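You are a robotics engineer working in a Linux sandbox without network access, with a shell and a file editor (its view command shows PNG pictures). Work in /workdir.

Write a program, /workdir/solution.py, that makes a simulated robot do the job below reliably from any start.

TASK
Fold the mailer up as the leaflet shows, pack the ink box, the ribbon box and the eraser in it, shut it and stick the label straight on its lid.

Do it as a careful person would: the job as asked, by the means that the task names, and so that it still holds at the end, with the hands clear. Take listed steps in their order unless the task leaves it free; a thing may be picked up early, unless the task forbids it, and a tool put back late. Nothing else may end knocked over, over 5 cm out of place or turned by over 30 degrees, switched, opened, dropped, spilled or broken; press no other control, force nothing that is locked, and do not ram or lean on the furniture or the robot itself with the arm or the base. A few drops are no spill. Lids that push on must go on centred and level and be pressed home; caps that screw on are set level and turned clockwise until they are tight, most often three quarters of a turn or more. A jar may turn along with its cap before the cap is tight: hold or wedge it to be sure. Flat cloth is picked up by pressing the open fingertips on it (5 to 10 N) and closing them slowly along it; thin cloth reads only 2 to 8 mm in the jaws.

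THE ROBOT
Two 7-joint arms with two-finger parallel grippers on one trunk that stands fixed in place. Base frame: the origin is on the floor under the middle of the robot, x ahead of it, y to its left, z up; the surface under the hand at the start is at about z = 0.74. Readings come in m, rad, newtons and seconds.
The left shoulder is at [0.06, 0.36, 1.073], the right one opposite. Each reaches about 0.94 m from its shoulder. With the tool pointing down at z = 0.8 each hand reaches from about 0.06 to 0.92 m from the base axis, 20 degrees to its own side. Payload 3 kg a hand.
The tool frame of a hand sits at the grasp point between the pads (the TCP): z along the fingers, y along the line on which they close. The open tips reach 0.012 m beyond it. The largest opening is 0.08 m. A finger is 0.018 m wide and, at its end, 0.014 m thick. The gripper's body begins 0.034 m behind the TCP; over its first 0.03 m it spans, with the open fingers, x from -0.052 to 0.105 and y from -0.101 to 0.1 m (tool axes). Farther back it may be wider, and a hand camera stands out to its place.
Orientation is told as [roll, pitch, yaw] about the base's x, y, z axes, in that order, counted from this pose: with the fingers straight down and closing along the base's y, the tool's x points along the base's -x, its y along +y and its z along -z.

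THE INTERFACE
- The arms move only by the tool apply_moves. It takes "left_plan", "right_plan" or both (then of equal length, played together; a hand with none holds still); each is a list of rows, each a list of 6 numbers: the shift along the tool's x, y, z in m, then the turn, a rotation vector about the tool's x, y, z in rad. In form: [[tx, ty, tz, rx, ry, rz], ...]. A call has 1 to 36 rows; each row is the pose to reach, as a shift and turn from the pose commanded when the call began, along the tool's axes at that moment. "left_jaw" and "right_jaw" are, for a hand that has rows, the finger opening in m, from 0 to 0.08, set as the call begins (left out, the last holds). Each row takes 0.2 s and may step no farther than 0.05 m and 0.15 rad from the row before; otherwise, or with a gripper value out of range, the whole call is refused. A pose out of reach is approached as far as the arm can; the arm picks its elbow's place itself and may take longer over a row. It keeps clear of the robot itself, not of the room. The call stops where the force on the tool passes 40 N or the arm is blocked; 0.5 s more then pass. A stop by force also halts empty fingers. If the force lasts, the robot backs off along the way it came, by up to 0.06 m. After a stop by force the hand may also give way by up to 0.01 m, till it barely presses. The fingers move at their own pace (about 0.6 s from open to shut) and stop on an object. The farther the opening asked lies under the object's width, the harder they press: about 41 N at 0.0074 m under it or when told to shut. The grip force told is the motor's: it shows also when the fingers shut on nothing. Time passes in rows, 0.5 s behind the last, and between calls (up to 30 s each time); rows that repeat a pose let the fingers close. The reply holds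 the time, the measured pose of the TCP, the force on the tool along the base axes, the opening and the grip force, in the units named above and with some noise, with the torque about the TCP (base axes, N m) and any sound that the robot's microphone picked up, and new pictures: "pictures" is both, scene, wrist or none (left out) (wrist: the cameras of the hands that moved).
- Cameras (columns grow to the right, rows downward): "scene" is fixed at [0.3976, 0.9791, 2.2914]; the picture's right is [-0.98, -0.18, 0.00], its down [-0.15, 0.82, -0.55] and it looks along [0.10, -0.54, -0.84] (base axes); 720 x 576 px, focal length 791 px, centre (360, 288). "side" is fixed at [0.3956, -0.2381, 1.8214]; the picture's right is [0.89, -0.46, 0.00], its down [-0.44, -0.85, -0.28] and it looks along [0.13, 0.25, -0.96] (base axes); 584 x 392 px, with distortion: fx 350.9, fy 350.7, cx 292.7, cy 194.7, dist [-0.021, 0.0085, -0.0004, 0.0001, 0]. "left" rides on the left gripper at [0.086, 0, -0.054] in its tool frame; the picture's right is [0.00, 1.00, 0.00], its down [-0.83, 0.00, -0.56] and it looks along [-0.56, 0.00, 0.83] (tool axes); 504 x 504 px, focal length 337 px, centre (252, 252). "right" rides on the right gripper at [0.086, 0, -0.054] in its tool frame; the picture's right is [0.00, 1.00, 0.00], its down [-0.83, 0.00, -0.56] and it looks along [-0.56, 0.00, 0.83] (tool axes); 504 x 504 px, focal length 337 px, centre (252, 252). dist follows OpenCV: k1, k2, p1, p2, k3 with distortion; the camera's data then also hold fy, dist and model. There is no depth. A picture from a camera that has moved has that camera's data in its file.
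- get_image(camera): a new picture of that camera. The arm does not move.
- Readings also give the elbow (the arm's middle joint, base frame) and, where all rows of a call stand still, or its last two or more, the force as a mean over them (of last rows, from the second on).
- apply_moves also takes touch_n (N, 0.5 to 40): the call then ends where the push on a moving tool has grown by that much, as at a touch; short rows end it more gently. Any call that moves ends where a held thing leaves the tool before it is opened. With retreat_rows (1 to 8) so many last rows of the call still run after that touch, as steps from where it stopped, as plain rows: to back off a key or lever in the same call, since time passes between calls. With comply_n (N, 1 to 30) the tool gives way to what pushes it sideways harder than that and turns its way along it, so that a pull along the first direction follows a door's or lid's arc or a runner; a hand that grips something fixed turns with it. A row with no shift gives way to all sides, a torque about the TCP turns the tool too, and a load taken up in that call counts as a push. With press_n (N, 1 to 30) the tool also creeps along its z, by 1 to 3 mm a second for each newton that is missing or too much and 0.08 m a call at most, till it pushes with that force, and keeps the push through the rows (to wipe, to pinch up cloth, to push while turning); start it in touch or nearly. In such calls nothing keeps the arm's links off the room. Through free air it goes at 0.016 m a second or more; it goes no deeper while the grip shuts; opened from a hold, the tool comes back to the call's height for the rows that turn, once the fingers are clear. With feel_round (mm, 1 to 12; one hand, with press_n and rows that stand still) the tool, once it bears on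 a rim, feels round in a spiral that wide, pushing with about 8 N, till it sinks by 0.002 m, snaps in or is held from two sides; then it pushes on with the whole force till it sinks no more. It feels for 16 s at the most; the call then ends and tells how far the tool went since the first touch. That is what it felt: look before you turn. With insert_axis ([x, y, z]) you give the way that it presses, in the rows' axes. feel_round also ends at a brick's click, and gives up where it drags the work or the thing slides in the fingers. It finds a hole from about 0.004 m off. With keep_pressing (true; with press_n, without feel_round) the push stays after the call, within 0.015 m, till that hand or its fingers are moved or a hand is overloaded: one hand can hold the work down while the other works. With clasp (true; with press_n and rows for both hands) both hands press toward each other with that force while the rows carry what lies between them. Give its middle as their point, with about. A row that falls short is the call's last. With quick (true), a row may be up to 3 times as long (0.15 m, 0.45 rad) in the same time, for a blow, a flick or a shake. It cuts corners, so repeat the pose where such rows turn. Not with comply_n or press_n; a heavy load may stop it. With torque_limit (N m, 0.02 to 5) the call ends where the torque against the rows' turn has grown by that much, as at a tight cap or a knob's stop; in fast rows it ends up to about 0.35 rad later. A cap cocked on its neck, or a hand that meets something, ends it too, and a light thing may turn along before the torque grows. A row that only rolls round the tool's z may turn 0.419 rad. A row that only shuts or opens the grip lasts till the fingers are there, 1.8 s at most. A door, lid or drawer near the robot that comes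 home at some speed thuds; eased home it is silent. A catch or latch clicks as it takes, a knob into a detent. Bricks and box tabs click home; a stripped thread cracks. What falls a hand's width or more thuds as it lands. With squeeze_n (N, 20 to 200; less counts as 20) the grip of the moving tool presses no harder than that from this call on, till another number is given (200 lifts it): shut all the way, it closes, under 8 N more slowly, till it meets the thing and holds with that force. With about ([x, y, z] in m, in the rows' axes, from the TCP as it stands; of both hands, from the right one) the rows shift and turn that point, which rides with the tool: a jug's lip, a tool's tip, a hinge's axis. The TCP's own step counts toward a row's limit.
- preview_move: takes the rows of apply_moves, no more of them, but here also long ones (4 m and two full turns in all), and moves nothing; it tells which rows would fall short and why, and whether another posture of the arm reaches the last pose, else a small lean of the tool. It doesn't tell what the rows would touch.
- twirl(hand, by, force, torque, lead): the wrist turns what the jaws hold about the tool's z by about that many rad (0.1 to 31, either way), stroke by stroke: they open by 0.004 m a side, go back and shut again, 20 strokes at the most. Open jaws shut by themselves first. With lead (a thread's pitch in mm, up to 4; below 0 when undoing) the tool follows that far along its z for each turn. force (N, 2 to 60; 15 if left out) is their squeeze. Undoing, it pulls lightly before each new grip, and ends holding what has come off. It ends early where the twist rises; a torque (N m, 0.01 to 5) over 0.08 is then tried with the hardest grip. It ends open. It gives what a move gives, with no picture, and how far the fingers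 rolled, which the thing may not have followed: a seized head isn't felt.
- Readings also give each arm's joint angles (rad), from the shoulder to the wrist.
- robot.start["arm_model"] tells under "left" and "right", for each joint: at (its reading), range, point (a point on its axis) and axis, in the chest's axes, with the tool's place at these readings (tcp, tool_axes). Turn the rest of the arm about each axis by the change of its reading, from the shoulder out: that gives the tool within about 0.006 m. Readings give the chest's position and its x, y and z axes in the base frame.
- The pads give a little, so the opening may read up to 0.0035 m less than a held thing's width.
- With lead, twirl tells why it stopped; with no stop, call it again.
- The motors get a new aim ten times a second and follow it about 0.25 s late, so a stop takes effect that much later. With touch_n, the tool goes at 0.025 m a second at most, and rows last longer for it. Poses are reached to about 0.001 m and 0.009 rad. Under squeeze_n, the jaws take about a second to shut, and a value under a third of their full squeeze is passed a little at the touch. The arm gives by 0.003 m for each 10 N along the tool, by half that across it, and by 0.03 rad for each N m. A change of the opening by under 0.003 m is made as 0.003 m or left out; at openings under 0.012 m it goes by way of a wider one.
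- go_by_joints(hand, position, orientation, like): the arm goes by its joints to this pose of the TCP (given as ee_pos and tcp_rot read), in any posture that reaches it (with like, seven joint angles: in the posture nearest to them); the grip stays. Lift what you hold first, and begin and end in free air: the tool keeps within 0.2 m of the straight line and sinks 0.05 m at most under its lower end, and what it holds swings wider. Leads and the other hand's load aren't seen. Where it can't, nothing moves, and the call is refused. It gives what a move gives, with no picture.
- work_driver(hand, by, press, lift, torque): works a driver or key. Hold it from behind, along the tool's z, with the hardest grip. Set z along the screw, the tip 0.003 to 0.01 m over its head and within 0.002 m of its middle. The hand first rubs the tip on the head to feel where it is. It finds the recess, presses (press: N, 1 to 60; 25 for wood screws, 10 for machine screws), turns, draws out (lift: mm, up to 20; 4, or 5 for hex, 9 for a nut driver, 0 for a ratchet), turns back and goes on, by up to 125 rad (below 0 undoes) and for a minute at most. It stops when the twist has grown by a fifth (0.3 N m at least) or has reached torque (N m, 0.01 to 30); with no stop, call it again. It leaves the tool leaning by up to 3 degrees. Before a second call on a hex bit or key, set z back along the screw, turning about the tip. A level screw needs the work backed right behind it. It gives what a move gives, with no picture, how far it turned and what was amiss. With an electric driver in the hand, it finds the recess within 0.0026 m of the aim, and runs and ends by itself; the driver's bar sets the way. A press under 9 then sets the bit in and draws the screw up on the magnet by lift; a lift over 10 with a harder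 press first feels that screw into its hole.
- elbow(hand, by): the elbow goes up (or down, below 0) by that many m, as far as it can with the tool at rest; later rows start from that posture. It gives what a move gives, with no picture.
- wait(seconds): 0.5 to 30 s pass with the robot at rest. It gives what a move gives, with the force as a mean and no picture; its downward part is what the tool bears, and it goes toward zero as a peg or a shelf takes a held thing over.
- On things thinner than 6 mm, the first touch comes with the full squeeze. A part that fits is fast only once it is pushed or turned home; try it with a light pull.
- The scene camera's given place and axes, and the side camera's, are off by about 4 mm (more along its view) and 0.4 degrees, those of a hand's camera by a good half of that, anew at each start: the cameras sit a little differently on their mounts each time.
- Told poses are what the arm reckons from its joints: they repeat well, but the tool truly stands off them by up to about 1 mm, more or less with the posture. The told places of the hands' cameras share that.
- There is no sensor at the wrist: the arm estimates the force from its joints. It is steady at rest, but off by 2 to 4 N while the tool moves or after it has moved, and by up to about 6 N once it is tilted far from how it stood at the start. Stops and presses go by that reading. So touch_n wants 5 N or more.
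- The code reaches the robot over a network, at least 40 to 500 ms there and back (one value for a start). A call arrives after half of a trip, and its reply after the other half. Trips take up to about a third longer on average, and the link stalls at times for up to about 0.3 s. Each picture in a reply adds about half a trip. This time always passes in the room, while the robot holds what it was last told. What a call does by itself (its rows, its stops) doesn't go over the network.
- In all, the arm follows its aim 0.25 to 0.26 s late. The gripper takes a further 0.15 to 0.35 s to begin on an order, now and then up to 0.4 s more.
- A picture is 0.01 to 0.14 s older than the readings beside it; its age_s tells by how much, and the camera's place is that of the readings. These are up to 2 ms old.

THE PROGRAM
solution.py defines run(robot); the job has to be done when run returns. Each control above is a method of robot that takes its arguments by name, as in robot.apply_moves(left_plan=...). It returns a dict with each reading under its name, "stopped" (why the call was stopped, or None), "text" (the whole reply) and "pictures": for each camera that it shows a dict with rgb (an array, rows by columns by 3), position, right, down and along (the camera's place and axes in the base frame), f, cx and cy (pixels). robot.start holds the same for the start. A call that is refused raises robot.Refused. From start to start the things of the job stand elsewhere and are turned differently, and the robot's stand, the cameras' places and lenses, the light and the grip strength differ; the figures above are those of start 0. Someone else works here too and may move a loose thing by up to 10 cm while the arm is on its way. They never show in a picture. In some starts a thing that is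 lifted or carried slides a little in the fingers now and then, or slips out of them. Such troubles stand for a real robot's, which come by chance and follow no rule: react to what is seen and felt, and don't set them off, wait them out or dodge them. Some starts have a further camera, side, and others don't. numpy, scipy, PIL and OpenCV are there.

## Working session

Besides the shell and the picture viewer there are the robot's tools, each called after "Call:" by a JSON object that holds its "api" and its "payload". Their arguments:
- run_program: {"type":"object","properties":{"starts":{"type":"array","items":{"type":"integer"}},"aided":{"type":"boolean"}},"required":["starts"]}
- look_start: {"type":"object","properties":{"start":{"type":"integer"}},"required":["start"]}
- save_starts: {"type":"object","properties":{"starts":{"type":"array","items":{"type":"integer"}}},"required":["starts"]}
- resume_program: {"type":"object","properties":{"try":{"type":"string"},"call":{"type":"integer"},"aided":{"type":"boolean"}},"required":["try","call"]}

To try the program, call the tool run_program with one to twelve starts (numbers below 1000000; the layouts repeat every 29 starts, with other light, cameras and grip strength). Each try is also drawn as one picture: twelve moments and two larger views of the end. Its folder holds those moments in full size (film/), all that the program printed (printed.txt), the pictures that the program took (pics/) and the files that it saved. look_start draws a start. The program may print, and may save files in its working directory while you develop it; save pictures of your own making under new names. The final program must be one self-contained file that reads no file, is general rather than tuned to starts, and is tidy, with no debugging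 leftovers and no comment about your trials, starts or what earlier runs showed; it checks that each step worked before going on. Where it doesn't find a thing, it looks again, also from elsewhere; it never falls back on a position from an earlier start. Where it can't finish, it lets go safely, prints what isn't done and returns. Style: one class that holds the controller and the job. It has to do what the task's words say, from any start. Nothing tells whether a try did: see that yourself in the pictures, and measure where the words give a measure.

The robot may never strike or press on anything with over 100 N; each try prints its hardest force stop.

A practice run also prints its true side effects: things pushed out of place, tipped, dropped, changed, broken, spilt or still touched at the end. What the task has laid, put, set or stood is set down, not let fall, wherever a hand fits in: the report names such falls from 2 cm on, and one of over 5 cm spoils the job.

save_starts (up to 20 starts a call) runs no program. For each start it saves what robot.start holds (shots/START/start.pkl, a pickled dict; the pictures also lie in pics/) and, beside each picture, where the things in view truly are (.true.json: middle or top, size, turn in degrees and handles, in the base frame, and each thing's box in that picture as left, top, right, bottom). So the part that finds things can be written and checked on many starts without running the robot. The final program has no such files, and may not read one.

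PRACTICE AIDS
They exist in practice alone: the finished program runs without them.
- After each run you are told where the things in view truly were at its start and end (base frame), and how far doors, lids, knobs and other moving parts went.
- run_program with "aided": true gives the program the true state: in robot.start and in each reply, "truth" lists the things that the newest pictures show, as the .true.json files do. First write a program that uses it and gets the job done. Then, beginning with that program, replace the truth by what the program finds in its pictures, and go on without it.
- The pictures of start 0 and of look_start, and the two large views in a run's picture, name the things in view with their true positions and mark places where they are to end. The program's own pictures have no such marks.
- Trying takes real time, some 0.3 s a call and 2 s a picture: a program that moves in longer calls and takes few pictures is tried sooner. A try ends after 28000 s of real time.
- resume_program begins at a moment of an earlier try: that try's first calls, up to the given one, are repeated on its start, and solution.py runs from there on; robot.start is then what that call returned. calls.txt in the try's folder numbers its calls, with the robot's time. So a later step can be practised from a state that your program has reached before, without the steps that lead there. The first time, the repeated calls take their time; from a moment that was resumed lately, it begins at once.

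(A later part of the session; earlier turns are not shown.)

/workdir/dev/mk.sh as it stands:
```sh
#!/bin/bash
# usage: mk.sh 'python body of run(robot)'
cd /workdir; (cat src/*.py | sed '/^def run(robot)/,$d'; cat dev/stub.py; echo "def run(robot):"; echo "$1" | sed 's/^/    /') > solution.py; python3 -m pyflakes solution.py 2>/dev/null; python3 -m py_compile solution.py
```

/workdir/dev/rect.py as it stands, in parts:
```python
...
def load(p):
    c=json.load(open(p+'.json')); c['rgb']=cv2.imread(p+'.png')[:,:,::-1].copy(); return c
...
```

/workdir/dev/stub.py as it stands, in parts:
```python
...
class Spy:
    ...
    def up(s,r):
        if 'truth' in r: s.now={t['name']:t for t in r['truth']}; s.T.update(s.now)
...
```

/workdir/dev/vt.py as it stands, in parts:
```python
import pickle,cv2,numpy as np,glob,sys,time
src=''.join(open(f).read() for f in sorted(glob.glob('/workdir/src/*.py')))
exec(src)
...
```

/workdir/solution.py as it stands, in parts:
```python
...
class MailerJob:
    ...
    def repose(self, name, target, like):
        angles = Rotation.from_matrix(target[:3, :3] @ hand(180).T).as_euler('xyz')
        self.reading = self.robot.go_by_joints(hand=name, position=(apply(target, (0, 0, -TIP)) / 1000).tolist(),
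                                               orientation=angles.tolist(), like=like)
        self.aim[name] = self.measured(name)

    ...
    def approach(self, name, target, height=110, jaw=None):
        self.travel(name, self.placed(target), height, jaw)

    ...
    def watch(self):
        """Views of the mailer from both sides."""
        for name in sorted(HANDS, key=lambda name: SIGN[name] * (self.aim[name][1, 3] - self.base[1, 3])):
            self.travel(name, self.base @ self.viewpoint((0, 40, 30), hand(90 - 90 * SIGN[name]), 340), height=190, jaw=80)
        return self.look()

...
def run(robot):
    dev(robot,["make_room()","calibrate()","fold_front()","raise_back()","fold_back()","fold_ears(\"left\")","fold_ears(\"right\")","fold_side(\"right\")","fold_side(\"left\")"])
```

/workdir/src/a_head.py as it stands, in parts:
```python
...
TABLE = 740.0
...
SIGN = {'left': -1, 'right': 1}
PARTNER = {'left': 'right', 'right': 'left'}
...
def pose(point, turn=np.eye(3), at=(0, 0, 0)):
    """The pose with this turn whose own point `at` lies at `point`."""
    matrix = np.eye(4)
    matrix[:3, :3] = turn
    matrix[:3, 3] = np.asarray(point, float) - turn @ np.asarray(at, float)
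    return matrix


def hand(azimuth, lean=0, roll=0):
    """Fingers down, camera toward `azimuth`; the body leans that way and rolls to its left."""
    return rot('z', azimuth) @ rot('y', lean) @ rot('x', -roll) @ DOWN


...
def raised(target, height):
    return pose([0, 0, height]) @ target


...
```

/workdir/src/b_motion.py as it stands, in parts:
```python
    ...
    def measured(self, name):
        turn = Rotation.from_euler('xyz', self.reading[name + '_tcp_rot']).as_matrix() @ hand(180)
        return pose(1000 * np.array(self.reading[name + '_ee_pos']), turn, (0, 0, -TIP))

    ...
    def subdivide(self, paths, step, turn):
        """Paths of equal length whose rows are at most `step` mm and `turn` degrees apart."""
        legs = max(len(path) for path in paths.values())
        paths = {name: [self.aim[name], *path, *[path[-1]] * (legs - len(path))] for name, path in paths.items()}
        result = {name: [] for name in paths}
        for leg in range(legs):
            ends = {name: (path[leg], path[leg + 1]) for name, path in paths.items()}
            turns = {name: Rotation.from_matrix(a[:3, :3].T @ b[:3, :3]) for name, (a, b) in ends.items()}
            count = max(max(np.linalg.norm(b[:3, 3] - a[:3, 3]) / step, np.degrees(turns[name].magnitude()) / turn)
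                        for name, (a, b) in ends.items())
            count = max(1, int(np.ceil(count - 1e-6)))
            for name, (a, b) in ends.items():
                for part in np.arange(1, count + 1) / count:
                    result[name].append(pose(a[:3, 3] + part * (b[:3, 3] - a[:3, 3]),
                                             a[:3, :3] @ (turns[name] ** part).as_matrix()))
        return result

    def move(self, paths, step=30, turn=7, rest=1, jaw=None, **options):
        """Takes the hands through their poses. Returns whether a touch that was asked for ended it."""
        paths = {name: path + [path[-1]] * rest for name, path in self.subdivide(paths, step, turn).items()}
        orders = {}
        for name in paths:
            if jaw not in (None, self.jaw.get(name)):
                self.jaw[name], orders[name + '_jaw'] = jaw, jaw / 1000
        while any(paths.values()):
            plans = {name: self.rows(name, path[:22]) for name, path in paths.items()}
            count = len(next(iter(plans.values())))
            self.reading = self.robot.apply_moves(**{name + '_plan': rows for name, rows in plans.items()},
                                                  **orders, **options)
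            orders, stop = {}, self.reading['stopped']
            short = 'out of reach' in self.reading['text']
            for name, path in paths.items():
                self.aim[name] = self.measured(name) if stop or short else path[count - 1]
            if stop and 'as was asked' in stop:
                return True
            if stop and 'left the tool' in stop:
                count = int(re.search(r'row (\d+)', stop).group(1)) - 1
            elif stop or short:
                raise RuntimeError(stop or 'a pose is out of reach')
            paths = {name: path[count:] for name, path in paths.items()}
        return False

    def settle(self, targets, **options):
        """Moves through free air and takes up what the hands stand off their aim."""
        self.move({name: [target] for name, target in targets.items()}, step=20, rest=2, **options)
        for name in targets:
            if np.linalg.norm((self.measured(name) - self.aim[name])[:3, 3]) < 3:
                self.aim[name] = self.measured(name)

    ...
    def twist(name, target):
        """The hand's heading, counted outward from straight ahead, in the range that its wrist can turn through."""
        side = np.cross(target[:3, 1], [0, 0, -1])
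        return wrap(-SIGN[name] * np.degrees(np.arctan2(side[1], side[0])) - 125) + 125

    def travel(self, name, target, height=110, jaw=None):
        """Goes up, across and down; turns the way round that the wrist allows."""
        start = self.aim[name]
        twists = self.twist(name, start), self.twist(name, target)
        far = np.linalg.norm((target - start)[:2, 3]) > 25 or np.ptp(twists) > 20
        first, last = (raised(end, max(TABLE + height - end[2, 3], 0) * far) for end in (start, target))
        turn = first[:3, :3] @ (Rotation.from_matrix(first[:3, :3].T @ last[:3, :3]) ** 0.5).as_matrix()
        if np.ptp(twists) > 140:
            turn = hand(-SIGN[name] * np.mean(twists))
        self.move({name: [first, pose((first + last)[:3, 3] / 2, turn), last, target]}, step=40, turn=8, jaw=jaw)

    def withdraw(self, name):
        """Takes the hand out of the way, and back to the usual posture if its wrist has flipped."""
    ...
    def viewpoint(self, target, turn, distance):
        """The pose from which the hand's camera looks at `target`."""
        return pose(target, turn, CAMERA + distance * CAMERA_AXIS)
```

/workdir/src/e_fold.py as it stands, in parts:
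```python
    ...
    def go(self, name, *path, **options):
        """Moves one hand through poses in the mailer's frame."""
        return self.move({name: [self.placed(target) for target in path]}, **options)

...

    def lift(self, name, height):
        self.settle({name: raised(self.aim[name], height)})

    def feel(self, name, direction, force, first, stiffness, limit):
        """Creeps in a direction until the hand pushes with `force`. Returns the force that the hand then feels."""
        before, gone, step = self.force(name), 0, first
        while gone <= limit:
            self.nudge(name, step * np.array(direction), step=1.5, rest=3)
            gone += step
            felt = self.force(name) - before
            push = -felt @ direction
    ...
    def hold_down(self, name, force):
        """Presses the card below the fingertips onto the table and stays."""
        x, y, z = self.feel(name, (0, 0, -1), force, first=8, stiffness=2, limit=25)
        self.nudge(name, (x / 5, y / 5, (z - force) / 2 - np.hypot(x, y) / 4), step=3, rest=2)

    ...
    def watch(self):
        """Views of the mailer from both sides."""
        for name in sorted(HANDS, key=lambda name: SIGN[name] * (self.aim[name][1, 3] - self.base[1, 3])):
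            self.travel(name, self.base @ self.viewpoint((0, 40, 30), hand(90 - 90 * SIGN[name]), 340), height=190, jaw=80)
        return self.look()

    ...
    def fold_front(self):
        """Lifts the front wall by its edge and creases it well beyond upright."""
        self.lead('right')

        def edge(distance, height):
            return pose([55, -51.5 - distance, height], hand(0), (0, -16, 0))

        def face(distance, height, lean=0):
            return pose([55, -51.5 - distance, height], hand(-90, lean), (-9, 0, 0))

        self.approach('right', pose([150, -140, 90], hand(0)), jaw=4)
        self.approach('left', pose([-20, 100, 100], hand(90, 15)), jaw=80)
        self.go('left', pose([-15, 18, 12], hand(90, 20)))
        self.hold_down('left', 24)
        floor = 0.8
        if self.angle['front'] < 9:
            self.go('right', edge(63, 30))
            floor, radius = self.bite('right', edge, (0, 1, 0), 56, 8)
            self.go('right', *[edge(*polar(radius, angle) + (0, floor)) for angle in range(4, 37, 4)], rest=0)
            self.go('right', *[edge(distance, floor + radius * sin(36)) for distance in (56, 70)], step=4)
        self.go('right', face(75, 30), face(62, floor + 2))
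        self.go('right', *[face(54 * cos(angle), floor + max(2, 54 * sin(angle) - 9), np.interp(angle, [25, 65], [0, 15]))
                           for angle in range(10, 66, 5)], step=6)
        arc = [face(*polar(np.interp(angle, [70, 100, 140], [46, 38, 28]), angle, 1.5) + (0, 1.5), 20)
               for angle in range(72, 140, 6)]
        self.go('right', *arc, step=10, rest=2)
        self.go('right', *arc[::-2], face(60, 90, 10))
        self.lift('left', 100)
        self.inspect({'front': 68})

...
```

```bash
cd /workdir && tail -20 runs/081_start0/log.txt | cut -c1-220; tail -24 runs/081_start1/log.txt | cut -c1-200
```

```text
[49] 118s watch.look L(-104.1,39.1,246.7) F(-1,-1,-1) o79.8 q-0.0,0.9 R(103.7,40.2,246.0) F(0,-2,1) o80.1 q0.0,0.9 M(1,-1,2 y-0 t0) 
[50] 122s approach.travel R(150.0,-140.0,89.2) F(0,-0,-0) o4.7 q-0.0,0.3 M(-1,-0,2 y-0 t0) 
[51] 126s approach.travel L(-19.8,99.7,100.6) F(1,-0,-0) o79.8 q0.1,1.0 M(-1,-0,2 y-0 t0) 
[52] 128s dev.fold_front L(-14.5,17.7,12.9) F(1,-1,-0) o79.8 q0.1,0.8 M(-1,-0,2 y-0 t0) 
[53] 130s feel.nudge L(-14.7,18.3,6.3) F(-1,-3,5) o79.8 q0.1,0.8 M(-1,-0,1 y-0 t0) 
[54] 133s feel.nudge L(-14.6,18.5,5.9) F(-6,-9,26) o79.8 q0.1,0.8 M(0,-0,1 y-0 t0) 
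[55] 134s hold_down.nudge L(-14.6,18.5,5.8) F(-2,-7,29) o79.8 q0.1,0.8 M(0,-0,1 y-0 t0) 
[56] 136s dev.fold_front R(55.1,-131.0,29.1) F(1,0,3) o4.7 q0.1,0.3 M(0,-0,1 y-0 t0) 
[57] 141s bite.touch_table R(54.9,-130.8,0.2) F(2,1,9) o4.7 q0.1,0.2 M(0,-0,1 y-0 t0) 
[58] 141s bite.touch_table R(54.9,-130.8,0.2) F(2,1,9) o4.7 q0.1,0.2 M(0,-0,1 y-0 t0) 
[59] 144s fold_front.bite R(54.7,-127.6,0.5) F(-0,-2,2) o5.2 q0.1,0.2 M(0,-0,1 y-0 t0) 
[60] 145s feel.nudge R(55.2,-124.8,0.2) F(0,-4,1) o4.4 q0.1,0.2 M(0,-0,1 y-0 t0) 
[61] 147s feel.nudge R(55.2,-124.0,0.1) F(-0,-10,3) o3.9 q0.1,0.2 M(0,-0,1 y-0 t0) 
[62] 149s dev.fold_front R(56.9,-113.8,29.5) F(3,-10,1) o3.9 q0.1,0.3 M(0,2,1 y1 t0) front=31
[63] 152s dev.fold_front R(54.7,-137.7,30.9) F(1,1,-1) o4.7 q0.0,0.3 M(0,2,1 y1 t0) front=10
[64] 156s dev.fold_front R(55.4,-122.5,1.5) F(-1,-3,2) o4.7 q0.5,0.3 M(0,2,1 y1 t0) front=10
[65] 159s dev.fold_front R(54.9,-84.7,38.0) F(1,-8,3) o4.7 q0.3,0.1 M(0,3,1 y1 t0) front=60
[66] 162s dev.fold_front R(54.1,-40.2,20.4) F(-0,-3,7) o4.7 q0.3,-0.0 M(0,3,1 y1 t0) front=130
[67] 165s dev.fold_front R(54.8,-121.0,87.8) F(-2,-1,1) o4.7 q0.2,0.3 M(0,3,1 y1 t0) front=67
[68] 166s lift.settle L(-14.9,20.8,6.1) F(1,-2,-1) o79.8 q0.1,0.8 M(0,2,1 y1 t0) front=67 STOP stopped in row 2 (left hand): the force on the tool passed its limit at 40 N (the readings are from after the 
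[51] 123s approach.travel L(-19.7,100.2,99.8) F(-2,-1,-0) o80.0 q-0.6,0.9 M(-0,-0,2 y0 t0) 
[52] 125s dev.fold_front L(-15.1,18.5,12.2) F(-1,-1,0) o80.0 q-0.8,0.8 M(-0,-0,2 y0 t0) 
[53] 127s feel.nudge L(-15.3,18.8,5.8) F(-2,-2,6) o79.8 q-0.8,0.8 M(-0,1,1 y0 t0) 
[54] 130s feel.nudge L(-15.2,19.0,5.4) F(-8,-8,33) o79.8 q-0.8,0.8 M(-0,1,1 y0 t0) 
[55] 131s hold_down.nudge L(-15.2,18.9,5.5) F(-4,-3,28) o79.8 q-0.8,0.8 M(-0,1,1 y0 t0) 
[56] 133s dev.fold_front R(56.0,-131.8,29.5) F(1,-0,0) o4.6 q0.8,0.3 M(-0,1,1 y0 t0) 
[57] 138s bite.touch_table R(55.6,-131.5,0.0) F(-0,-2,6) o4.4 q0.9,0.2 M(-0,1,1 y0 t0) 
[58] 139s bite.touch_table R(55.6,-131.5,0.0) F(-1,-2,6) o4.4 q0.9,0.2 M(-0,1,1 y0 t0) 
[59] 141s fold_front.bite R(55.8,-127.3,0.4) F(-0,-1,0) o4.6 q0.9,0.2 M(-0,1,1 y0 t0) 
[60] 142s feel.nudge R(55.2,-124.9,0.8) F(-1,-2,1) o4.4 q0.9,0.2 M(-0,1,1 y0 t0) 
[61] 144s feel.nudge R(55.7,-123.9,0.8) F(-0,-8,1) o3.6 q0.9,0.2 M(-0,1,1 y0 t0) 
[62] 146s dev.fold_front R(56.3,-114.2,31.4) F(2,-8,-3) o3.6 q0.8,0.3 M(1,1,1 y0 t0) front=32
[63] 148s dev.fold_front R(55.7,-137.8,31.8) F(-1,-0,-2) o4.6 q0.8,0.3 M(1,1,1 y0 t0) front=10
[64] 152s dev.fold_front R(55.5,-123.6,2.3) F(0,-1,1) o4.6 q1.2,0.4 M(1,1,1 y0 t0) front=10
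[65] 156s dev.fold_front R(55.2,-85.6,38.0) F(1,-7,1) o4.4 q1.1,0.2 M(1,1,1 y0 t0) front=60
[66] 159s dev.fold_front R(54.9,-41.0,20.5) F(0,-2,6) o4.4 q1.2,0.1 M(1,2,1 y0 t0) front=131
[67] 162s dev.fold_front R(55.9,-121.5,88.4) F(-0,0,-1) o4.6 q0.9,0.4 M(1,2,1 y0 t0) front=68
[68] 164s lift.settle L(-16.4,16.6,96.6) F(-0,-1,0) o80.0 q-0.7,1.0 M(-0,1,2 y0 t0) front=68
[69] 170s watch.travel R(105.7,39.3,246.6) F(0,-1,-1) o80.0 q-0.2,0.8 M(-0,1,2 y0 t0) front=68
[70] 174s watch.travel L(-104.3,39.9,246.0) F(-1,-1,-0) o80.0 q-0.5,0.9 M(-0,1,2 y0 t0) 
[71] 174s watch.look L(-104.3,40.0,246.1) F(-1,-1,-0) o80.0 q-0.5,0.9 R(105.6,39.2,246.6) F(0,-0,-0) o80.0 q-0.2,0.8 M(-0,1,2 y0 t0) 
[72] 179s approach.travel L(-100.1,240.1,129.6) F(-0,-0,-1) o0.0 q0.7,0.8 M(-1,0,2 y-0 t0) 
[73] 182s dev.raise_back L(-9.4,273.9,60.3) F(-1,-2,-0) o0.0 q0.4,0.7 M(-1,0,2 y-0 t0) 
[74] 183s approach.travel R(72.3,21.0,203.7) F(2,-1,-0) o80.0 q-0.0,0.7 M(-1,0,2 y-0 t0) front=68 | right hand out of reach, approached as far as the arm can: row 5 (row 5: the arm would meet the othe
```

```bash
cd /workdir && cat > dev/ed.py <<'E'
def sub(f,a,b,n=1):
    f='/workdir/src/'+{'a':'a_head','b':'b_motion','c':'c_vision','d':'d_table','e':'e_fold','f':'f_finish','g':'g_job'}[f]+'.py'
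    s=open(f).read(); assert s.count(a)>=1,(f,a); s=s.replace(a,b) if n==0 else s.replace(a,b,n); open(f,'w').write(s)
def redef(f,name,new):
    "replaces a whole method"
    import re
    f='/workdir/src/'+{'a':'a_head','b':'b_motion','c':'c_vision','d':'d_table','e':'e_fold','f':'f_finish','g':'g_job'}[f]+'.py'
    s=open(f).read(); m=re.search(r'(    @staticmethod\n)?    def %s\(.*?(?=\n    @static|\n    def |\n    # ---|\n\n\ndef |\Z)'%name,s,re.S); assert m,name
    s=s[:m.start()]+(new.strip('\n')+'\n' if new else '')+s[m.end()+(0 if new else 1):]; open(f,'w').write(s)
E
cd dev && python3 - <<'E'
from ed import *
redef('b','travel','''
    def travel(self, name, target, height=110, jaw=None):
        """Goes up, across and down; turns at the end that is farther from the other hand, the way round
        that the wrist allows."""
        start = self.aim[name]
        twists = self.twist(name, start), self.twist(name, target)
        far = np.linalg.norm((target - start)[:2, 3]) > 25 or np.ptp(twists) > 20
        first, last = (raised(end, max(TABLE + height - end[2, 3], 0) * far) for end in (start, target))
        spot = max(first, last, key=lambda end: np.linalg.norm((end - self.aim[PARTNER[name]])[:2, 3]))[:3, 3]
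        turns = [first[:3, :3], *[hand(-SIGN[name] * np.mean(twists))] * int(np.ptp(twists) > 140), last[:3, :3]]
        self.move({name: [first, *[pose(spot, turn) for turn in turns], last, target]}, step=40, turn=8, jaw=jaw)
''')
sub('b',"            count = max(1, int(np.ceil(count - 1e-6)))\n","            count = int(np.ceil(count - 1e-6))\n")
sub('b',"""        paths = {name: path + [path[-1]] * rest for name, path in self.subdivide(paths, step, turn).items()}
""","""        paths = {name: path + [paths[name][-1]] * (rest + (not path)) for name, path in self.subdivide(paths, step, turn).items()}
""")
sub('e',"self.viewpoint((0, 40, 30), hand(90 - 90 * SIGN[name]), 340), height=190, jaw=80)","self.viewpoint((40 * SIGN[name], 40, 30), hand(90 - 90 * SIGN[name]), 340),\n                        height=190, jaw=80)")
redef('e','lift','''
    def lift(self, name, height):
        """Eases off what the hand presses on and goes up."""
        above = raised(self.measured(name), height)
        try:
            self.move({name: [raised(self.measured(name), 3)]}, step=4, rest=0)
        except RuntimeError as trouble:
            print('lifting on after:', trouble)
        self.settle({name: above})
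''')
sub('e',"self.hold_down('left', 24)","self.hold_down('left', 21)")
E
cd ..; grep -n "\* 3\|\] \* [0-9]\|floor), at(reach + 7, floor)" src/*.py | cut -c1-150
```

```text
src/c_vision.py:60:        self.reading = self.robot.apply_moves(**{name + '_plan': [[0.0] * 6] for name in names}, pictures='wrist')
src/c_vision.py:123:        spreads = np.array([30, 30, 0.2] + [0.3] * len(loose) + ([3] * 3 + [0.005] * 3) * 2 * calibrate)
src/e_fold.py:69:        self.go(name, at(reach + 7, floor), at(reach + 7, floor), at(reach + 3, floor), step=2, rest=3)
```

```bash
cd /workdir/dev && python3 - <<'E'
from ed import *
sub('e',"        self.go(name, at(reach + 7, floor), at(reach + 7, floor), at(reach + 3, floor), step=2, rest=3)","        self.go(name, at(reach + 7, floor), rest=0)\n        self.go(name, at(reach + 3, floor), step=2, rest=3)")
E
cd ..; dev/mk.sh 'dev(robot,["make_room()","calibrate()","fold_front()","raise_back()","fold_back()","fold_ears(\"left\")","fold_ears(\"right\")","fold_side(\"right\")","fold_side(\"left\")"])'
```

```text
(no output)
```

Call:
{"api": "run_program", "payload": {"starts": [16,1], "aided": true}}

```text
start 16: the program ran to its end; ended at 156 s after 65 calls; force stops 0; side effects: mo box is still touched; mo box front is still touched; picture: runs/082_start16/film.png
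truly, at the start (base frame, m): mailer middle [0.454, -0.014, 0.741], turned -85.0 degrees; ink box middle [0.584, 0.256, 0.749], turned -146.0 degrees; mailer inside top [0.458, -0.014, 0.743], turned -85.0 degrees; ribbon box middle [0.611, 0.391, 0.748], turned 67.0 degrees; eraser middle [0.57, -0.343, 0.748], turned -16.0 degrees; label middle [0.652, -0.262, 0.799], turned -79.0 degrees; label feeder middle [0.689, -0.254, 0.775], turned -79.0 degrees; mailer right lid wing middle [0.621, -0.103, 0.741], turned to 0.0 degrees (shut 90.0, open 0.0); mailer right back ear middle [0.542, -0.12, 0.741], turned to 0.0 degrees (shut 90.0, open 0.0); mailer right inner wall middle [0.469, -0.198, 0.741], turned to -0.0 degrees (shut 90.0, open 0.0); mailer left lid wing middle [0.604, 0.101, 0.741], turned to 0.0 degrees (shut 90.0, open 0.0); mailer right wall top middle [0.467, -0.168, 0.741], turned to -0.0 degrees (shut 90.0, open 0.0); leaflet middle [0.882, -0.057, 0.873], turned -95.0 degrees; mailer left back ear middle [0.523, 0.104, 0.741], turned to 0.0 degrees (shut 90.0, open 0.0); mailer right outer wall middle [0.464, -0.136, 0.741], turned to -0.0 degrees (shut 90.0, open 0.0); mailer left inner wall middle [0.439, 0.17, 0.741], turned to -0.0 degrees (shut 90.0, open 0.0)
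truly, at the end (base frame, m): mailer middle [0.471, 0.058, 0.743], turned -90.0 degrees; ink box middle [0.668, 0.289, 0.749], turned -146.0 degrees; mailer inside top [0.475, 0.058, 0.744], turned -90.0 degrees; ribbon box middle [0.611, 0.391, 0.748], turned 67.0 degrees; eraser middle [0.57, -0.343, 0.748], turned -16.0 degrees; label middle [0.652, -0.262, 0.799], turned -79.0 degrees; mailer back wall middle [0.551, 0.059, 0.741], turned to 1.7 degrees (shut 90.0, open 0.0); mailer front wall middle [0.393, 0.058, 0.754], turned to 18.0 degrees (shut 90.0, open 0.0); mailer right front ear middle [0.395, -0.055, 0.754], turned to 0.0 degrees (shut 90.0, open 0.0); mailer left outer wall middle [0.47, 0.18, 0.743], turned to 0.3 degrees (shut 90.0, open 0.0); mailer left back ear middle [0.548, 0.171, 0.741], turned to 0.1 degrees (shut 90.0, open 0.0); mailer lid middle [0.629, 0.06, 0.742], turned to -0.0 degrees (shut 90.0, open 0.0); mailer right back ear middle [0.55, -0.053, 0.742], turned to 0.1 degrees (shut 90.0, open 0.0); mailer right outer wall middle [0.472, -0.064, 0.743], turned to 0.1 degrees (shut 90.0, open 0.0); mailer left front ear middle [0.393, 0.17, 0.753], turned to 0.0 degrees (shut 90.0, open 0.0); mailer left wall top middle [0.47, 0.212, 0.743], turned to 0.1 degrees (shut 90.0, open 0.0)
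truly, parts that move: mailer right lid wing turns from 90 (shut) to 0 (open) degrees: 0 at the start, 0 to 0 on the way, 0 at the end; mailer right back ear turns from 90 (shut) to 0 (open) degrees: 0 at the start, 0 to 0.1 on the way, 0.1 at the end; mailer right inner wall turns from 90 (shut) to 0 (open) degrees: -0 at the start, -0 to -0 on the way, 0 at the end; mailer left lid wing turns from 90 (shut) to 0 (open) degrees: 0 at the start, 0 to 0 on the way, 0 at the end; mailer right wall top turns from 90 (shut) to 0 (open) degrees: -0 at the start, -0 to -0 on the way, 0 at the end; mailer left back ear turns from 90 (shut) to 0 (open) degrees: 0 at the start, 0 to 0.1 on the way, 0.1 at the end; mailer right outer wall turns from 90 (shut) to 0 (open) degrees: -0 at the start, -0 to 0.1 on the way, 0.1 at the end; mailer left inner wall turns from 90 (shut) to 0 (open) degrees: -0 at the start, -0 to -0 on the way, -0 at the end
[36] 84s make_room()  M(-2,-2,2 y0 t0) 
[50] 124s calibrated  M(0,-2,2 y0 t0) 
[50] 124s calibrate()  M(0,-2,2 y0 t0) 
FAILED fold_front() a pose is out of reach
[65] 156s fail  M(1,1,3 y0 t2) back=2 front=18 | right hand out of reach, approached as far as the arm can: row 8 (row 8: the arm would meet the other arm; short by 0.003 m and 0.0 rad)

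start 1: the program ran to its end; ended at 194 s after 77 calls; force stops 0; side effects: none; picture: runs/082_start1/film.png
truly, at the start (base frame, m): mailer middle [0.391, -0.034, 0.741], turned -96.0 degrees; ink box middle [0.596, 0.282, 0.749], turned -81.0 degrees; mailer inside top [0.395, -0.034, 0.743], turned -96.0 degrees; ribbon box middle [0.394, 0.29, 0.748], turned 144.0 degrees; eraser middle [0.387, -0.313, 0.748], turned 104.0 degrees; label middle [0.531, -0.258, 0.799], turned -121.0 degrees; mailer left inner wall middle [0.411, 0.15, 0.741], turned to -0.0 degrees (shut 90.0, open 0.0); mailer left wall top middle [0.407, 0.119, 0.741], turned to -0.0 degrees (shut 90.0, open 0.0); mailer left back ear middle [0.481, 0.07, 0.741], turned to 0.0 degrees (shut 90.0, open 0.0); mailer left outer wall middle [0.404, 0.088, 0.741], turned to -0.0 degrees (shut 90.0, open 0.0); label feeder middle [0.563, -0.277, 0.775], turned -121.0 degrees; mailer left lid wing middle [0.56, 0.052, 0.741], turned to 0.0 degrees (shut 90.0, open 0.0); mailer right lid wing middle [0.538, -0.153, 0.741], turned to 0.0 degrees (shut 90.0, open 0.0); mailer right back ear middle [0.457, -0.154, 0.741], turned to 0.0 degrees (shut 90.0, open 0.0); mailer left front ear middle [0.325, 0.086, 0.741], turned to -0.0 degrees (shut 90.0, open 0.0); mailer lid middle [0.549, -0.051, 0.741], turned to -0.0 degrees (shut 90.0, open 0.0)
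truly, at the end (base frame, m): mailer middle [0.377, 0.058, 0.742], turned -89.0 degrees; ink box middle [0.596, 0.282, 0.749], turned -81.0 degrees; mailer inside top [0.381, 0.058, 0.743], turned -89.0 degrees; ribbon box middle [0.463, 0.368, 0.748], turned 144.0 degrees; eraser middle [0.387, -0.313, 0.748], turned 104.0 degrees; label middle [0.531, -0.258, 0.799], turned -121.0 degrees; mailer tuck flap middle [0.611, 0.06, 0.742], turned to -0.0 degrees (shut 90.0, open 0.0); mailer lid middle [0.536, 0.06, 0.742], turned to -0.0 degrees (shut 90.0, open 0.0); mailer left lid wing middle [0.535, 0.162, 0.742], turned to 0.0 degrees (shut 90.0, open 0.0); leaflet middle [0.834, 0.062, 0.873], turned -69.0 degrees; mailer right lid wing middle [0.537, -0.043, 0.742], turned to 0.0 degrees (shut 90.0, open 0.0); mailer back wall middle [0.458, 0.059, 0.742], turned to 0.0 degrees (shut 90.0, open 0.0); mailer left back ear middle [0.455, 0.171, 0.742], turned to 0.1 degrees (shut 90.0, open 0.0); mailer right back ear middle [0.457, -0.053, 0.742], turned to 0.0 degrees (shut 90.0, open 0.0); mailer right front ear middle [0.317, -0.055, 0.767], turned to 0.0 degrees (shut 90.0, open 0.0); mailer right outer wall middle [0.379, -0.064, 0.742], turned to 0.0 degrees (shut 90.0, open 0.0)
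truly, parts that move: mailer left inner wall turns from 90 (shut) to 0 (open) degrees: -0 at the start, -0 to -0 on the way, 0 at the end; mailer left wall top turns from 90 (shut) to 0 (open) degrees: -0 at the start, -0 to 0.1 on the way, 0.1 at the end; mailer left back ear turns from 90 (shut) to 0 (open) degrees: 0 at the start, 0 to 0.1 on the way, 0.1 at the end; mailer left outer wall turns from 90 (shut) to 0 (open) degrees: -0 at the start, -0 to 0.1 on the way, 0.1 at the end; mailer left lid wing turns from 90 (shut) to 0 (open) degrees: 0 at the start, 0 to 0 on the way, 0 at the end; mailer right lid wing turns from 90 (shut) to 0 (open) degrees: 0 at the start, 0 to 0 on the way, 0 at the end; mailer right back ear turns from 90 (shut) to 0 (open) degrees: 0 at the start, 0 to 0 on the way, 0 at the end; mailer left front ear turns from 90 (shut) to 0 (open) degrees: -0 at the start, -0 to -0 on the way, 0 at the end
[36] 83s make_room()  M(-1,2,2 y-1 t0) 
[50] 127s calibrated  M(-0,0,2 y0 t0) 
[50] 127s calibrate()  M(-0,0,2 y0 t0) 
[74] 186s inspect 0.97 front=68 |  M(0,-0,2 y0 t0) 
[74] 186s fold_front()  M(0,-0,2 y0 t0) 
FAILED raise_back() a pose is out of reach
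[77] 194s fail  M(0,-0,2 y0 t0)  | right hand out of reach, approached as far as the arm can: row 1 (row 1: the arm would meet the other arm; short by 0.023 m and 0.0 rad)
```

```bash
cd /workdir && cat dev/fk.py; tail -14 runs/082_start16/log.txt | cut -c1-150; sed -n '52,66p' runs/081_start16/log.txt | cut -c1-120;  tail -4 runs/082_start1/log.txt | cut -c1-150; python3 - <<'E'
import pickle
s=pickle.load(open('shots/16/start.pkl','rb')); print(s['arm_model']['right'])
E
```

```text
import pickle,numpy as np,json,sys
from scipy.spatial.transform import Rotation as Rot
def fk(m,q):
    R=np.eye(3); t=np.zeros(3); P=[]
    for p0,a0,at,a in zip(m['point'],m['axis'],m['at'],q):
        p=R@np.array(p0)+t; ax=R@np.array(a0); P.append((p,ax))
        Q=Rot.from_rotvec(ax*(a-at)).as_matrix(); R=Q@R; t=Q@(t-p)+p
    return P,R@np.array(m['tcp'])+t,R
if __name__=='__main__':
    s=pickle.load(open('/workdir/shots/16/start.pkl','rb')); n,ql,qr=json.loads(open(sys.argv[1]).readlines()[-1])
    for h,q in(('left',ql),('right',qr)):
        m=s['arm_model'][h]; P,t,R=fk(m,q); print(h,[np.round(p+s['chest position'],2).tolist() for p,a in P[2:]],np.round(t+s['chest position'],3))
[52] 132s approach.travel L(-19.4,99.2,99.2) F(-0,-1,-2) o79.6 q0.4,1.0 M(0,-2,2 y0 t0) 
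[53] 134s dev.fold_front L(-14.8,17.5,12.1) F(2,-1,-3) o79.6 q0.5,0.9 M(0,-2,2 y0 t0) 
[54] 136s feel.nudge L(-14.8,18.2,6.2) F(1,-1,5) o79.6 q0.5,0.9 M(0,-2,1 y0 t0) 
[55] 138s feel.nudge L(-14.5,18.7,5.9) F(-2,-7,22) o79.6 q0.5,0.9 M(0,-1,1 y0 t0) 
[56] 139s hold_down.nudge L(-14.5,18.7,5.8) F(-1,-4,23) o79.6 q0.5,0.8 M(0,-1,1 y0 t0) 
[57] 141s dev.fold_front R(56.1,-132.4,30.6) F(1,-1,0) o4.7 q0.4,0.3 M(0,-1,1 y0 t0) 
[58] 146s bite.touch_table R(55.9,-131.7,0.8) F(2,1,7) o4.7 q0.5,0.2 M(0,-1,1 y0 t0) 
[59] 147s bite.touch_table R(55.9,-131.7,0.8) F(2,1,7) o4.7 q0.5,0.2 M(0,-1,1 y0 t0) 
[60] 148s fold_front.bite R(56.0,-132.0,1.9) F(1,1,1) o4.7 q0.5,0.2 M(0,-1,1 y0 t0) 
[61] 149s fold_front.bite R(56.2,-128.2,1.9) F(1,-0,0) o4.7 q0.5,0.2 M(0,-1,1 y0 t0) 
[62] 151s feel.nudge R(55.9,-125.2,2.4) F(-0,-1,-0) o4.7 q0.5,0.2 M(0,-1,1 y0 t0) 
[63] 152s feel.nudge R(56.3,-124.2,2.2) F(1,-6,3) o3.5 q0.5,0.2 M(0,-1,1 y0 t0) 
[64] 154s feel.nudge R(56.6,-123.6,2.0) F(2,-7,3) o3.5 q0.5,0.2 M(0,0,1 y0 t0) 
[65] 156s dev.fold_front R(57.6,-118.0,24.6) F(3,-7,-1) o3.1 q0.4,0.3 M(1,1,3 y0 t2) back=2 front=18 | right hand out of reach, approached as far as t
[52] 123s dev.fold_front L(-15.2,18.2,12.1) F(3,-0,-2) o79.6 q0.2,0.8 M(0,-1,2 y0 t0) 
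[53] 126s feel.nudge L(-14.9,18.9,6.1) F(2,-0,4) o79.6 q0.2,0.8 M(0,-1,1 y0 t0) 
[54] 128s feel.nudge L(-14.8,19.1,5.7) F(-4,-7,28) o79.6 q0.2,0.8 M(0,-1,1 y0 t0) 
[55] 130s hold_down.nudge L(-14.8,19.1,5.7) F(-2,-5,27) o79.6 q0.2,0.8 M(0,-1,1 y0 t0) 
[56] 131s dev.fold_front R(54.9,-131.0,28.7) F(1,-0,-0) o4.7 q0.0,0.3 M(0,-1,1 y0 t0) 
[57] 136s bite.touch_table R(54.8,-130.3,1.1) F(4,-2,12) o4.7 q0.0,0.2 M(0,-1,1 y0 t0) 
[58] 137s bite.touch_table R(54.8,-130.3,1.1) F(4,-2,12) o4.7 q0.0,0.2 M(0,-1,1 y0 t0) 
[59] 139s fold_front.bite R(54.7,-126.8,0.9) F(1,-3,4) o4.7 q-0.0,0.2 M(0,-1,1 y0 t0) 
[60] 141s feel.nudge R(54.7,-125.5,0.7) F(1,-5,5) o3.9 q-0.0,0.2 M(0,-1,1 y0 t0) 
[61] 142s feel.nudge R(54.5,-124.6,1.0) F(3,-10,6) o2.7 q-0.0,0.2 M(0,-1,1 y0 t0) 
[62] 145s dev.fold_front R(56.5,-114.7,30.8) F(3,-7,-0) o3.1 q-0.0,0.3 M(0,0,1 y0 t0) front=31
[63] 147s dev.fold_front R(54.9,-137.1,32.2) F(0,1,-1) o4.7 q-0.0,0.3 M(0,0,1 y0 t0) front=10
[64] 151s dev.fold_front R(55.5,-122.6,2.9) F(2,-0,2) o4.7 q0.4,0.2 M(0,0,1 y0 t0) front=10
[65] 154s dev.fold_front R(54.5,-85.0,38.7) F(1,-3,2) o4.7 q0.2,0.1 M(0,1,1 y1 t0) front=60
[66] 157s dev.fold_front R(53.9,-39.5,20.4) F(-0,0,8) o5.1 q0.2,-0.0 M(0,1,1 y1 t0) front=134
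[74] 186s watch.look L(-144.3,40.7,246.9) F(-0,-2,-0) o80.0 q-0.5,1.0 R(144.2,40.2,245.3) F(-0,-0,-0) o80.0 q-0.5,0.9 M(1,1,2 y1 t0) 
[75] 191s approach.travel L(-100.2,240.2,130.8) F(-1,-0,-1) o0.0 q0.9,0.9 M(0,-0,2 y0 t0) 
[76] 193s dev.raise_back L(-10.2,273.5,60.4) F(-2,-1,-0) o0.0 q0.9,0.9 M(0,-0,2 y0 t0) 
[77] 194s approach.travel R(135.9,34.4,238.5) F(1,-1,-1) o80.0 q-0.5,0.9 M(0,-0,2 y0 t0)  | right hand out of reach, approached as far as the arm can:
{'at': [0.10769, 0.1953, 0.08639, 1.89839, -0.01885, 1.0465, 0.20246], 'range': [[-2.86234, 2.86234], [-1.72788, 1.72788], [-2.86234, 2.86234], [0.10472, 3.03687], [-2.86234, 2.86234], [-0.57596, 3.12414], [-3.64774, 2.07694]], 'point': [[0.06, -0.36, 0.0], [0.06, -0.36, 0.0], [0.121, -0.3534, 0.31], [0.2004, -0.3377, 0.294], [0.5671, -0.2642, 0.1741], [0.5671, -0.2642, 0.1741], [0.6535, -0.2465, 0.0673]], 'axis': [[0.0, 0.0, 1.0], [-0.1075, 0.9942, 0.0], [0.1929, 0.0209, 0.981], [-0.1912, 0.9814, 0.0167], [0.8492, 0.1739, -0.4986], [-0.2005, 0.9797, 0.0004], [0.0021, 0.0008, -1.0]], 'slides': [False, False, False, False, False, False, False], 'tcp': [0.6537, -0.2464, -0.0327], 'tool_axes': [[-1.0, 0.0006, -0.0021], [0.0006, 1.0, 0.0008], [0.0021, 0.0008, -1.0]]}
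```

```bash
cd /workdir && ls runs/082_start1/film | tail -4; python3 -c "
from PIL import Image
import glob
a=[Image.open(sorted(glob.glob(f'runs/082_start{s}/film/*'))[-1]).convert('RGB') for s in (1,16)]
W=Image.new('RGB',(sum(i.width for i in a),max(i.height for i in a))); x=0
for i in a: W.paste(i,(x,0)); x+=i.width
W.thumbnail((1200,1200)); W.save('tmp/a.png')"
```

```text
08_134s.png
09_150s.png
10_181s.png
11_194s.png
```

View /workdir/tmp/a.png

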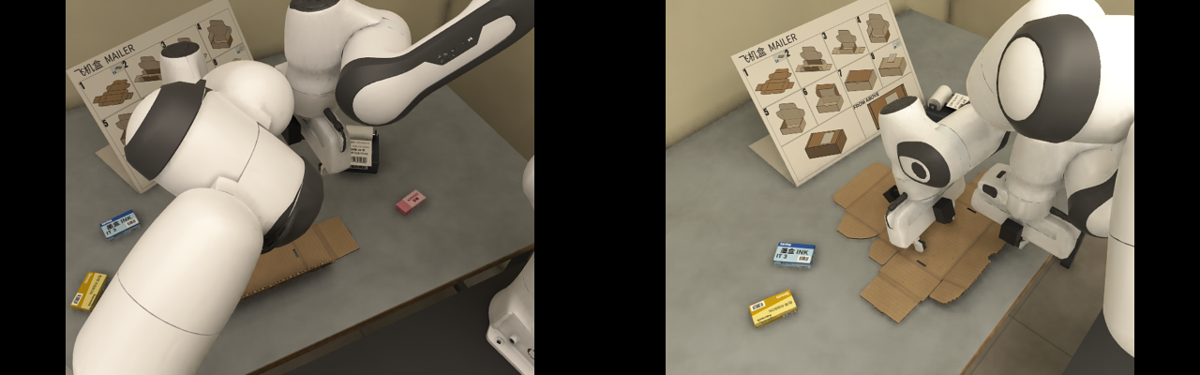

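```bash
cd /workdir && cat > dev/probe.py <<'E'
def swing(j,h):
    r=j.reading; S=np.array([.06,-.36*SIGN[h],1.073]); E=np.array(r[h+'_elbow']); q=r[h+'_joint angles']
    return f"{h[0]} q"+' '.join('%.2f'%v for v in q)+f" elbow {np.round(E-S,2)}"
def p1(j):
    print(swing(j,'left'),swing(j,'right'))
    j.approach('left', pose([-100, 240, 130], hand(-90)), jaw=0); print(swing(j,'left'))
    for i in range(3): j.go('left',pose([-100, 240, 130+20*(i%2==0)], hand(-90)),step=1); print('small',swing(j,'left'))
    j.repose('left',j.aim['left'],[-.45,.4,0,1.7,0,1,.6]); print('repose',swing(j,'left'))
    for i in range(3): j.go('left',pose([-100, 240, 130+20*(i%2==1)], hand(-90)),step=1); print('small',swing(j,'left'))
    j.go('left',pose([-10,274,60],hand(-90))); print(swing(j,'left'))
    j.go('left',pose([-100,240,160],hand(-90))); print(swing(j,'left'))
    j.approach('left', pose([-20, 100, 100], hand(90, 15))); print('h90',swing(j,'left'))
    for i in range(3): j.go('left',pose([-20, 100, 100+20*(i%2==0)], hand(90,15)),step=1); print('small',swing(j,'left'))
    j.watch(); print(swing(j,'left'),swing(j,'right'))
    j.approach('right', pose([150, -140, 90], hand(0)), jaw=4); print(swing(j,'right'))
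    for i in range(3): j.go('right',pose([55, -130, 90+20*(i%2==0)], hand(0)),step=1); print('small',swing(j,'right'))
    j.repose('right',j.aim['right'],[-1,.4,0,2.2,0,1,-1]); print('repose',swing(j,'right'))
    for i in range(3): j.go('right',pose([55, -130, 90+20*(i%2==1)], hand(0)),step=1); print('small',swing(j,'right'))
E
cat > dev/mk.sh <<'E'
#!/bin/bash
# usage: mk.sh 'python body of run(robot)'
cd /workdir; (cat src/*.py | sed '/^def run(robot)/,$d'; cat dev/stub.py dev/probe.py; echo "def run(robot):"; echo "$1" | sed 's/^/    /') > solution.py; python3 -m pyflakes solution.py 2>/dev/null; python3 -m py_compile solution.py
E
dev/mk.sh 'dev(robot,[p1],resume=("082_start1",74))'
```

```text
(no output)
```

Call:
{"api": "resume_program", "payload": {"try": "082_start1", "call": 74, "aided": true}}

```text
start 1: the program ran to its end; ended at 307 s after 30 calls; force stops 0; side effects: none; picture: runs/083_start1/film.png
truly, at the start (base frame, m): mailer middle [0.391, -0.034, 0.741], turned -96.0 degrees; ink box middle [0.596, 0.282, 0.749], turned -81.0 degrees; mailer inside top [0.395, -0.034, 0.743], turned -96.0 degrees; ribbon box middle [0.394, 0.29, 0.748], turned 144.0 degrees; eraser middle [0.387, -0.313, 0.748], turned 104.0 degrees; label middle [0.531, -0.258, 0.799], turned -121.0 degrees; mailer left inner wall middle [0.411, 0.15, 0.741], turned to -0.0 degrees (shut 90.0, open 0.0); mailer left wall top middle [0.407, 0.119, 0.741], turned to -0.0 degrees (shut 90.0, open 0.0); mailer left back ear middle [0.481, 0.07, 0.741], turned to 0.0 degrees (shut 90.0, open 0.0); mailer left outer wall middle [0.404, 0.088, 0.741], turned to -0.0 degrees (shut 90.0, open 0.0); label feeder middle [0.563, -0.277, 0.775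], turned -121.0 degrees; mailer left lid wing middle [0.56, 0.052, 0.741], turned to 0.0 degrees (shut 90.0, open 0.0); mailer right lid wing middle [0.538, -0.153, 0.741], turned to 0.0 degrees (shut 90.0, open 0.0); mailer right back ear middle [0.457, -0.154, 0.741], turned to 0.0 degrees (shut 90.0, open 0.0); mailer left front ear middle [0.325, 0.086, 0.741], turned to -0.0 degrees (shut 90.0, open 0.0); mailer lid middle [0.549, -0.051, 0.741], turned to -0.0 degrees (shut 90.0, open 0.0)
truly, at the end (base frame, m): mailer middle [0.377, 0.058, 0.742], turned -89.0 degrees; ink box middle [0.596, 0.282, 0.749], turned -81.0 degrees; mailer inside top [0.381, 0.058, 0.743], turned -89.0 degrees; ribbon box middle [0.463, 0.368, 0.748], turned 144.0 degrees; eraser middle [0.387, -0.313, 0.748], turned 104.0 degrees; label middle [0.531, -0.258, 0.799], turned -121.0 degrees; mailer front wall middle [0.315, 0.058, 0.768], turned to 67.5 degrees (shut 90.0, open 0.0); mailer right front ear middle [0.317, -0.055, 0.767], turned to 0.0 degrees (shut 90.0, open 0.0); mailer right outer wall middle [0.379, -0.064, 0.742], turned to 0.0 degrees (shut 90.0, open 0.0); mailer right wall top middle [0.379, -0.096, 0.742], turned to 0.1 degrees (shut 90.0, open 0.0); mailer left front ear middle [0.314, 0.17, 0.767], turned to 0.0 degrees (shut 90.0, open 0.0); mailer right inner wall middle [0.379, -0.127, 0.742], turned to -0.0 degrees (shut 90.0, open 0.0); mailer right back ear middle [0.457, -0.053, 0.742], turned to 0.0 degrees (shut 90.0, open 0.0); mailer back wall middle [0.458, 0.059, 0.742], turned to 0.0 degrees (shut 90.0, open 0.0); mailer left outer wall middle [0.376, 0.18, 0.742], turned to 0.1 degrees (shut 90.0, open 0.0); mailer left wall top middle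 [0.376, 0.212, 0.742], turned to 0.1 degrees (shut 90.0, open 0.0)
truly, parts that move: mailer left inner wall turns from 90 (shut) to 0 (open) degrees: -0 at the start, -0 to -0 on the way, 0 at the end; mailer left wall top turns from 90 (shut) to 0 (open) degrees: -0 at the start, -0 to 0.1 on the way, 0.1 at the end; mailer left back ear turns from 90 (shut) to 0 (open) degrees: 0 at the start, 0 to 0.1 on the way, 0.1 at the end; mailer left outer wall turns from 90 (shut) to 0 (open) degrees: -0 at the start, -0 to 0.1 on the way, 0.1 at the end; mailer left lid wing turns from 90 (shut) to 0 (open) degrees: 0 at the start, 0 to 0 on the way, 0 at the end; mailer right lid wing turns from 90 (shut) to 0 (open) degrees: 0 at the start, 0 to 0 on the way, 0 at the end; mailer right back ear turns from 90 (shut) to 0 (open) degrees: 0 at the start, 0 to 0 on the way, 0 at the end; mailer left front ear turns from 90 (shut) to 0 (open) degrees: -0 at the start, -0 to -0 on the way, 0 at the end
l q1.29 -0.58 -0.88 2.65 -0.54 0.96 -0.74 elbow [0.03 0.14 0.29] r q1.77 -0.41 -1.10 2.47 -0.46 0.93 -0.57 elbow [ 0.09 -0.07  0.3 ]
l q1.36 0.77 -1.10 2.01 0.87 0.94 -0.19 elbow [ 0.12 -0.23  0.2 ]
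small l q1.39 0.75 -1.15 2.00 0.85 0.97 -0.18 elbow [ 0.12 -0.22  0.21]
small l q1.36 0.77 -1.10 2.00 0.88 0.94 -0.20 elbow [ 0.12 -0.23  0.2 ]
small l q1.38 0.74 -1.14 2.01 0.84 0.96 -0.18 elbow [ 0.12 -0.22  0.21]
repose l q-0.07 0.38 0.42 2.06 -0.23 0.74 0.50 elbow [ 0.19 -0.02  0.27]
small l q-0.05 0.42 0.40 2.06 -0.25 0.71 0.53 elbow [ 0.2  -0.02  0.26]
small l q-0.06 0.38 0.41 2.06 -0.22 0.75 0.51 elbow [ 0.19 -0.02  0.27]
small l q-0.05 0.42 0.40 2.06 -0.24 0.71 0.52 elbow [ 0.2  -0.02  0.26]
l q0.15 0.72 0.33 1.76 -0.33 0.72 0.67 elbow [ 0.26 -0.07  0.19]
l q-0.04 0.36 0.40 2.06 -0.20 0.76 0.49 elbow [ 0.18 -0.02  0.27]
h90 l q-0.46 0.63 1.01 2.19 -0.51 0.90 -2.23 elbow [0.23 0.04 0.23]
small l q-0.50 0.59 1.06 2.19 -0.47 0.93 -2.24 elbow [0.22 0.04 0.24]
small l q-0.46 0.63 1.01 2.19 -0.50 0.90 -2.23 elbow [0.23 0.04 0.23]
small l q-0.50 0.59 1.06 2.19 -0.47 0.93 -2.24 elbow [0.22 0.04 0.24]
l q-2.06 0.48 2.47 2.66 -0.37 0.90 -0.85 elbow [0.   0.1  0.31] r q1.79 -0.41 -1.12 2.46 -0.47 0.93 -0.58 elbow [ 0.09 -0.08  0.3 ]
r q1.90 -0.18 -1.07 2.95 -0.52 0.32 -0.26 elbow [0.07 0.01 0.32]
small r q2.17 0.04 -1.06 2.71 0.09 0.41 -0.56 elbow [0.03 0.09 0.31]
small r q2.13 0.17 -0.96 2.69 0.37 0.38 -0.76 elbow [0.01 0.12 0.3 ]
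small r q2.22 0.05 -1.10 2.71 0.11 0.41 -0.57 elbow [0.03 0.09 0.31]
repose r q0.37 0.03 0.71 2.70 -0.04 0.42 -0.47 elbow [0.05 0.08 0.31]
small r q0.39 0.11 0.66 2.70 -0.21 0.36 -0.34 elbow [0.07 0.08 0.31]
small r q0.38 0.03 0.71 2.71 -0.06 0.41 -0.45 elbow [0.05 0.08 0.31]
small r q0.39 0.11 0.66 2.70 -0.20 0.36 -0.34 elbow [0.07 0.08 0.31]
[104] 307s p1  M(0,-0,2 y0 t0) front=68
```

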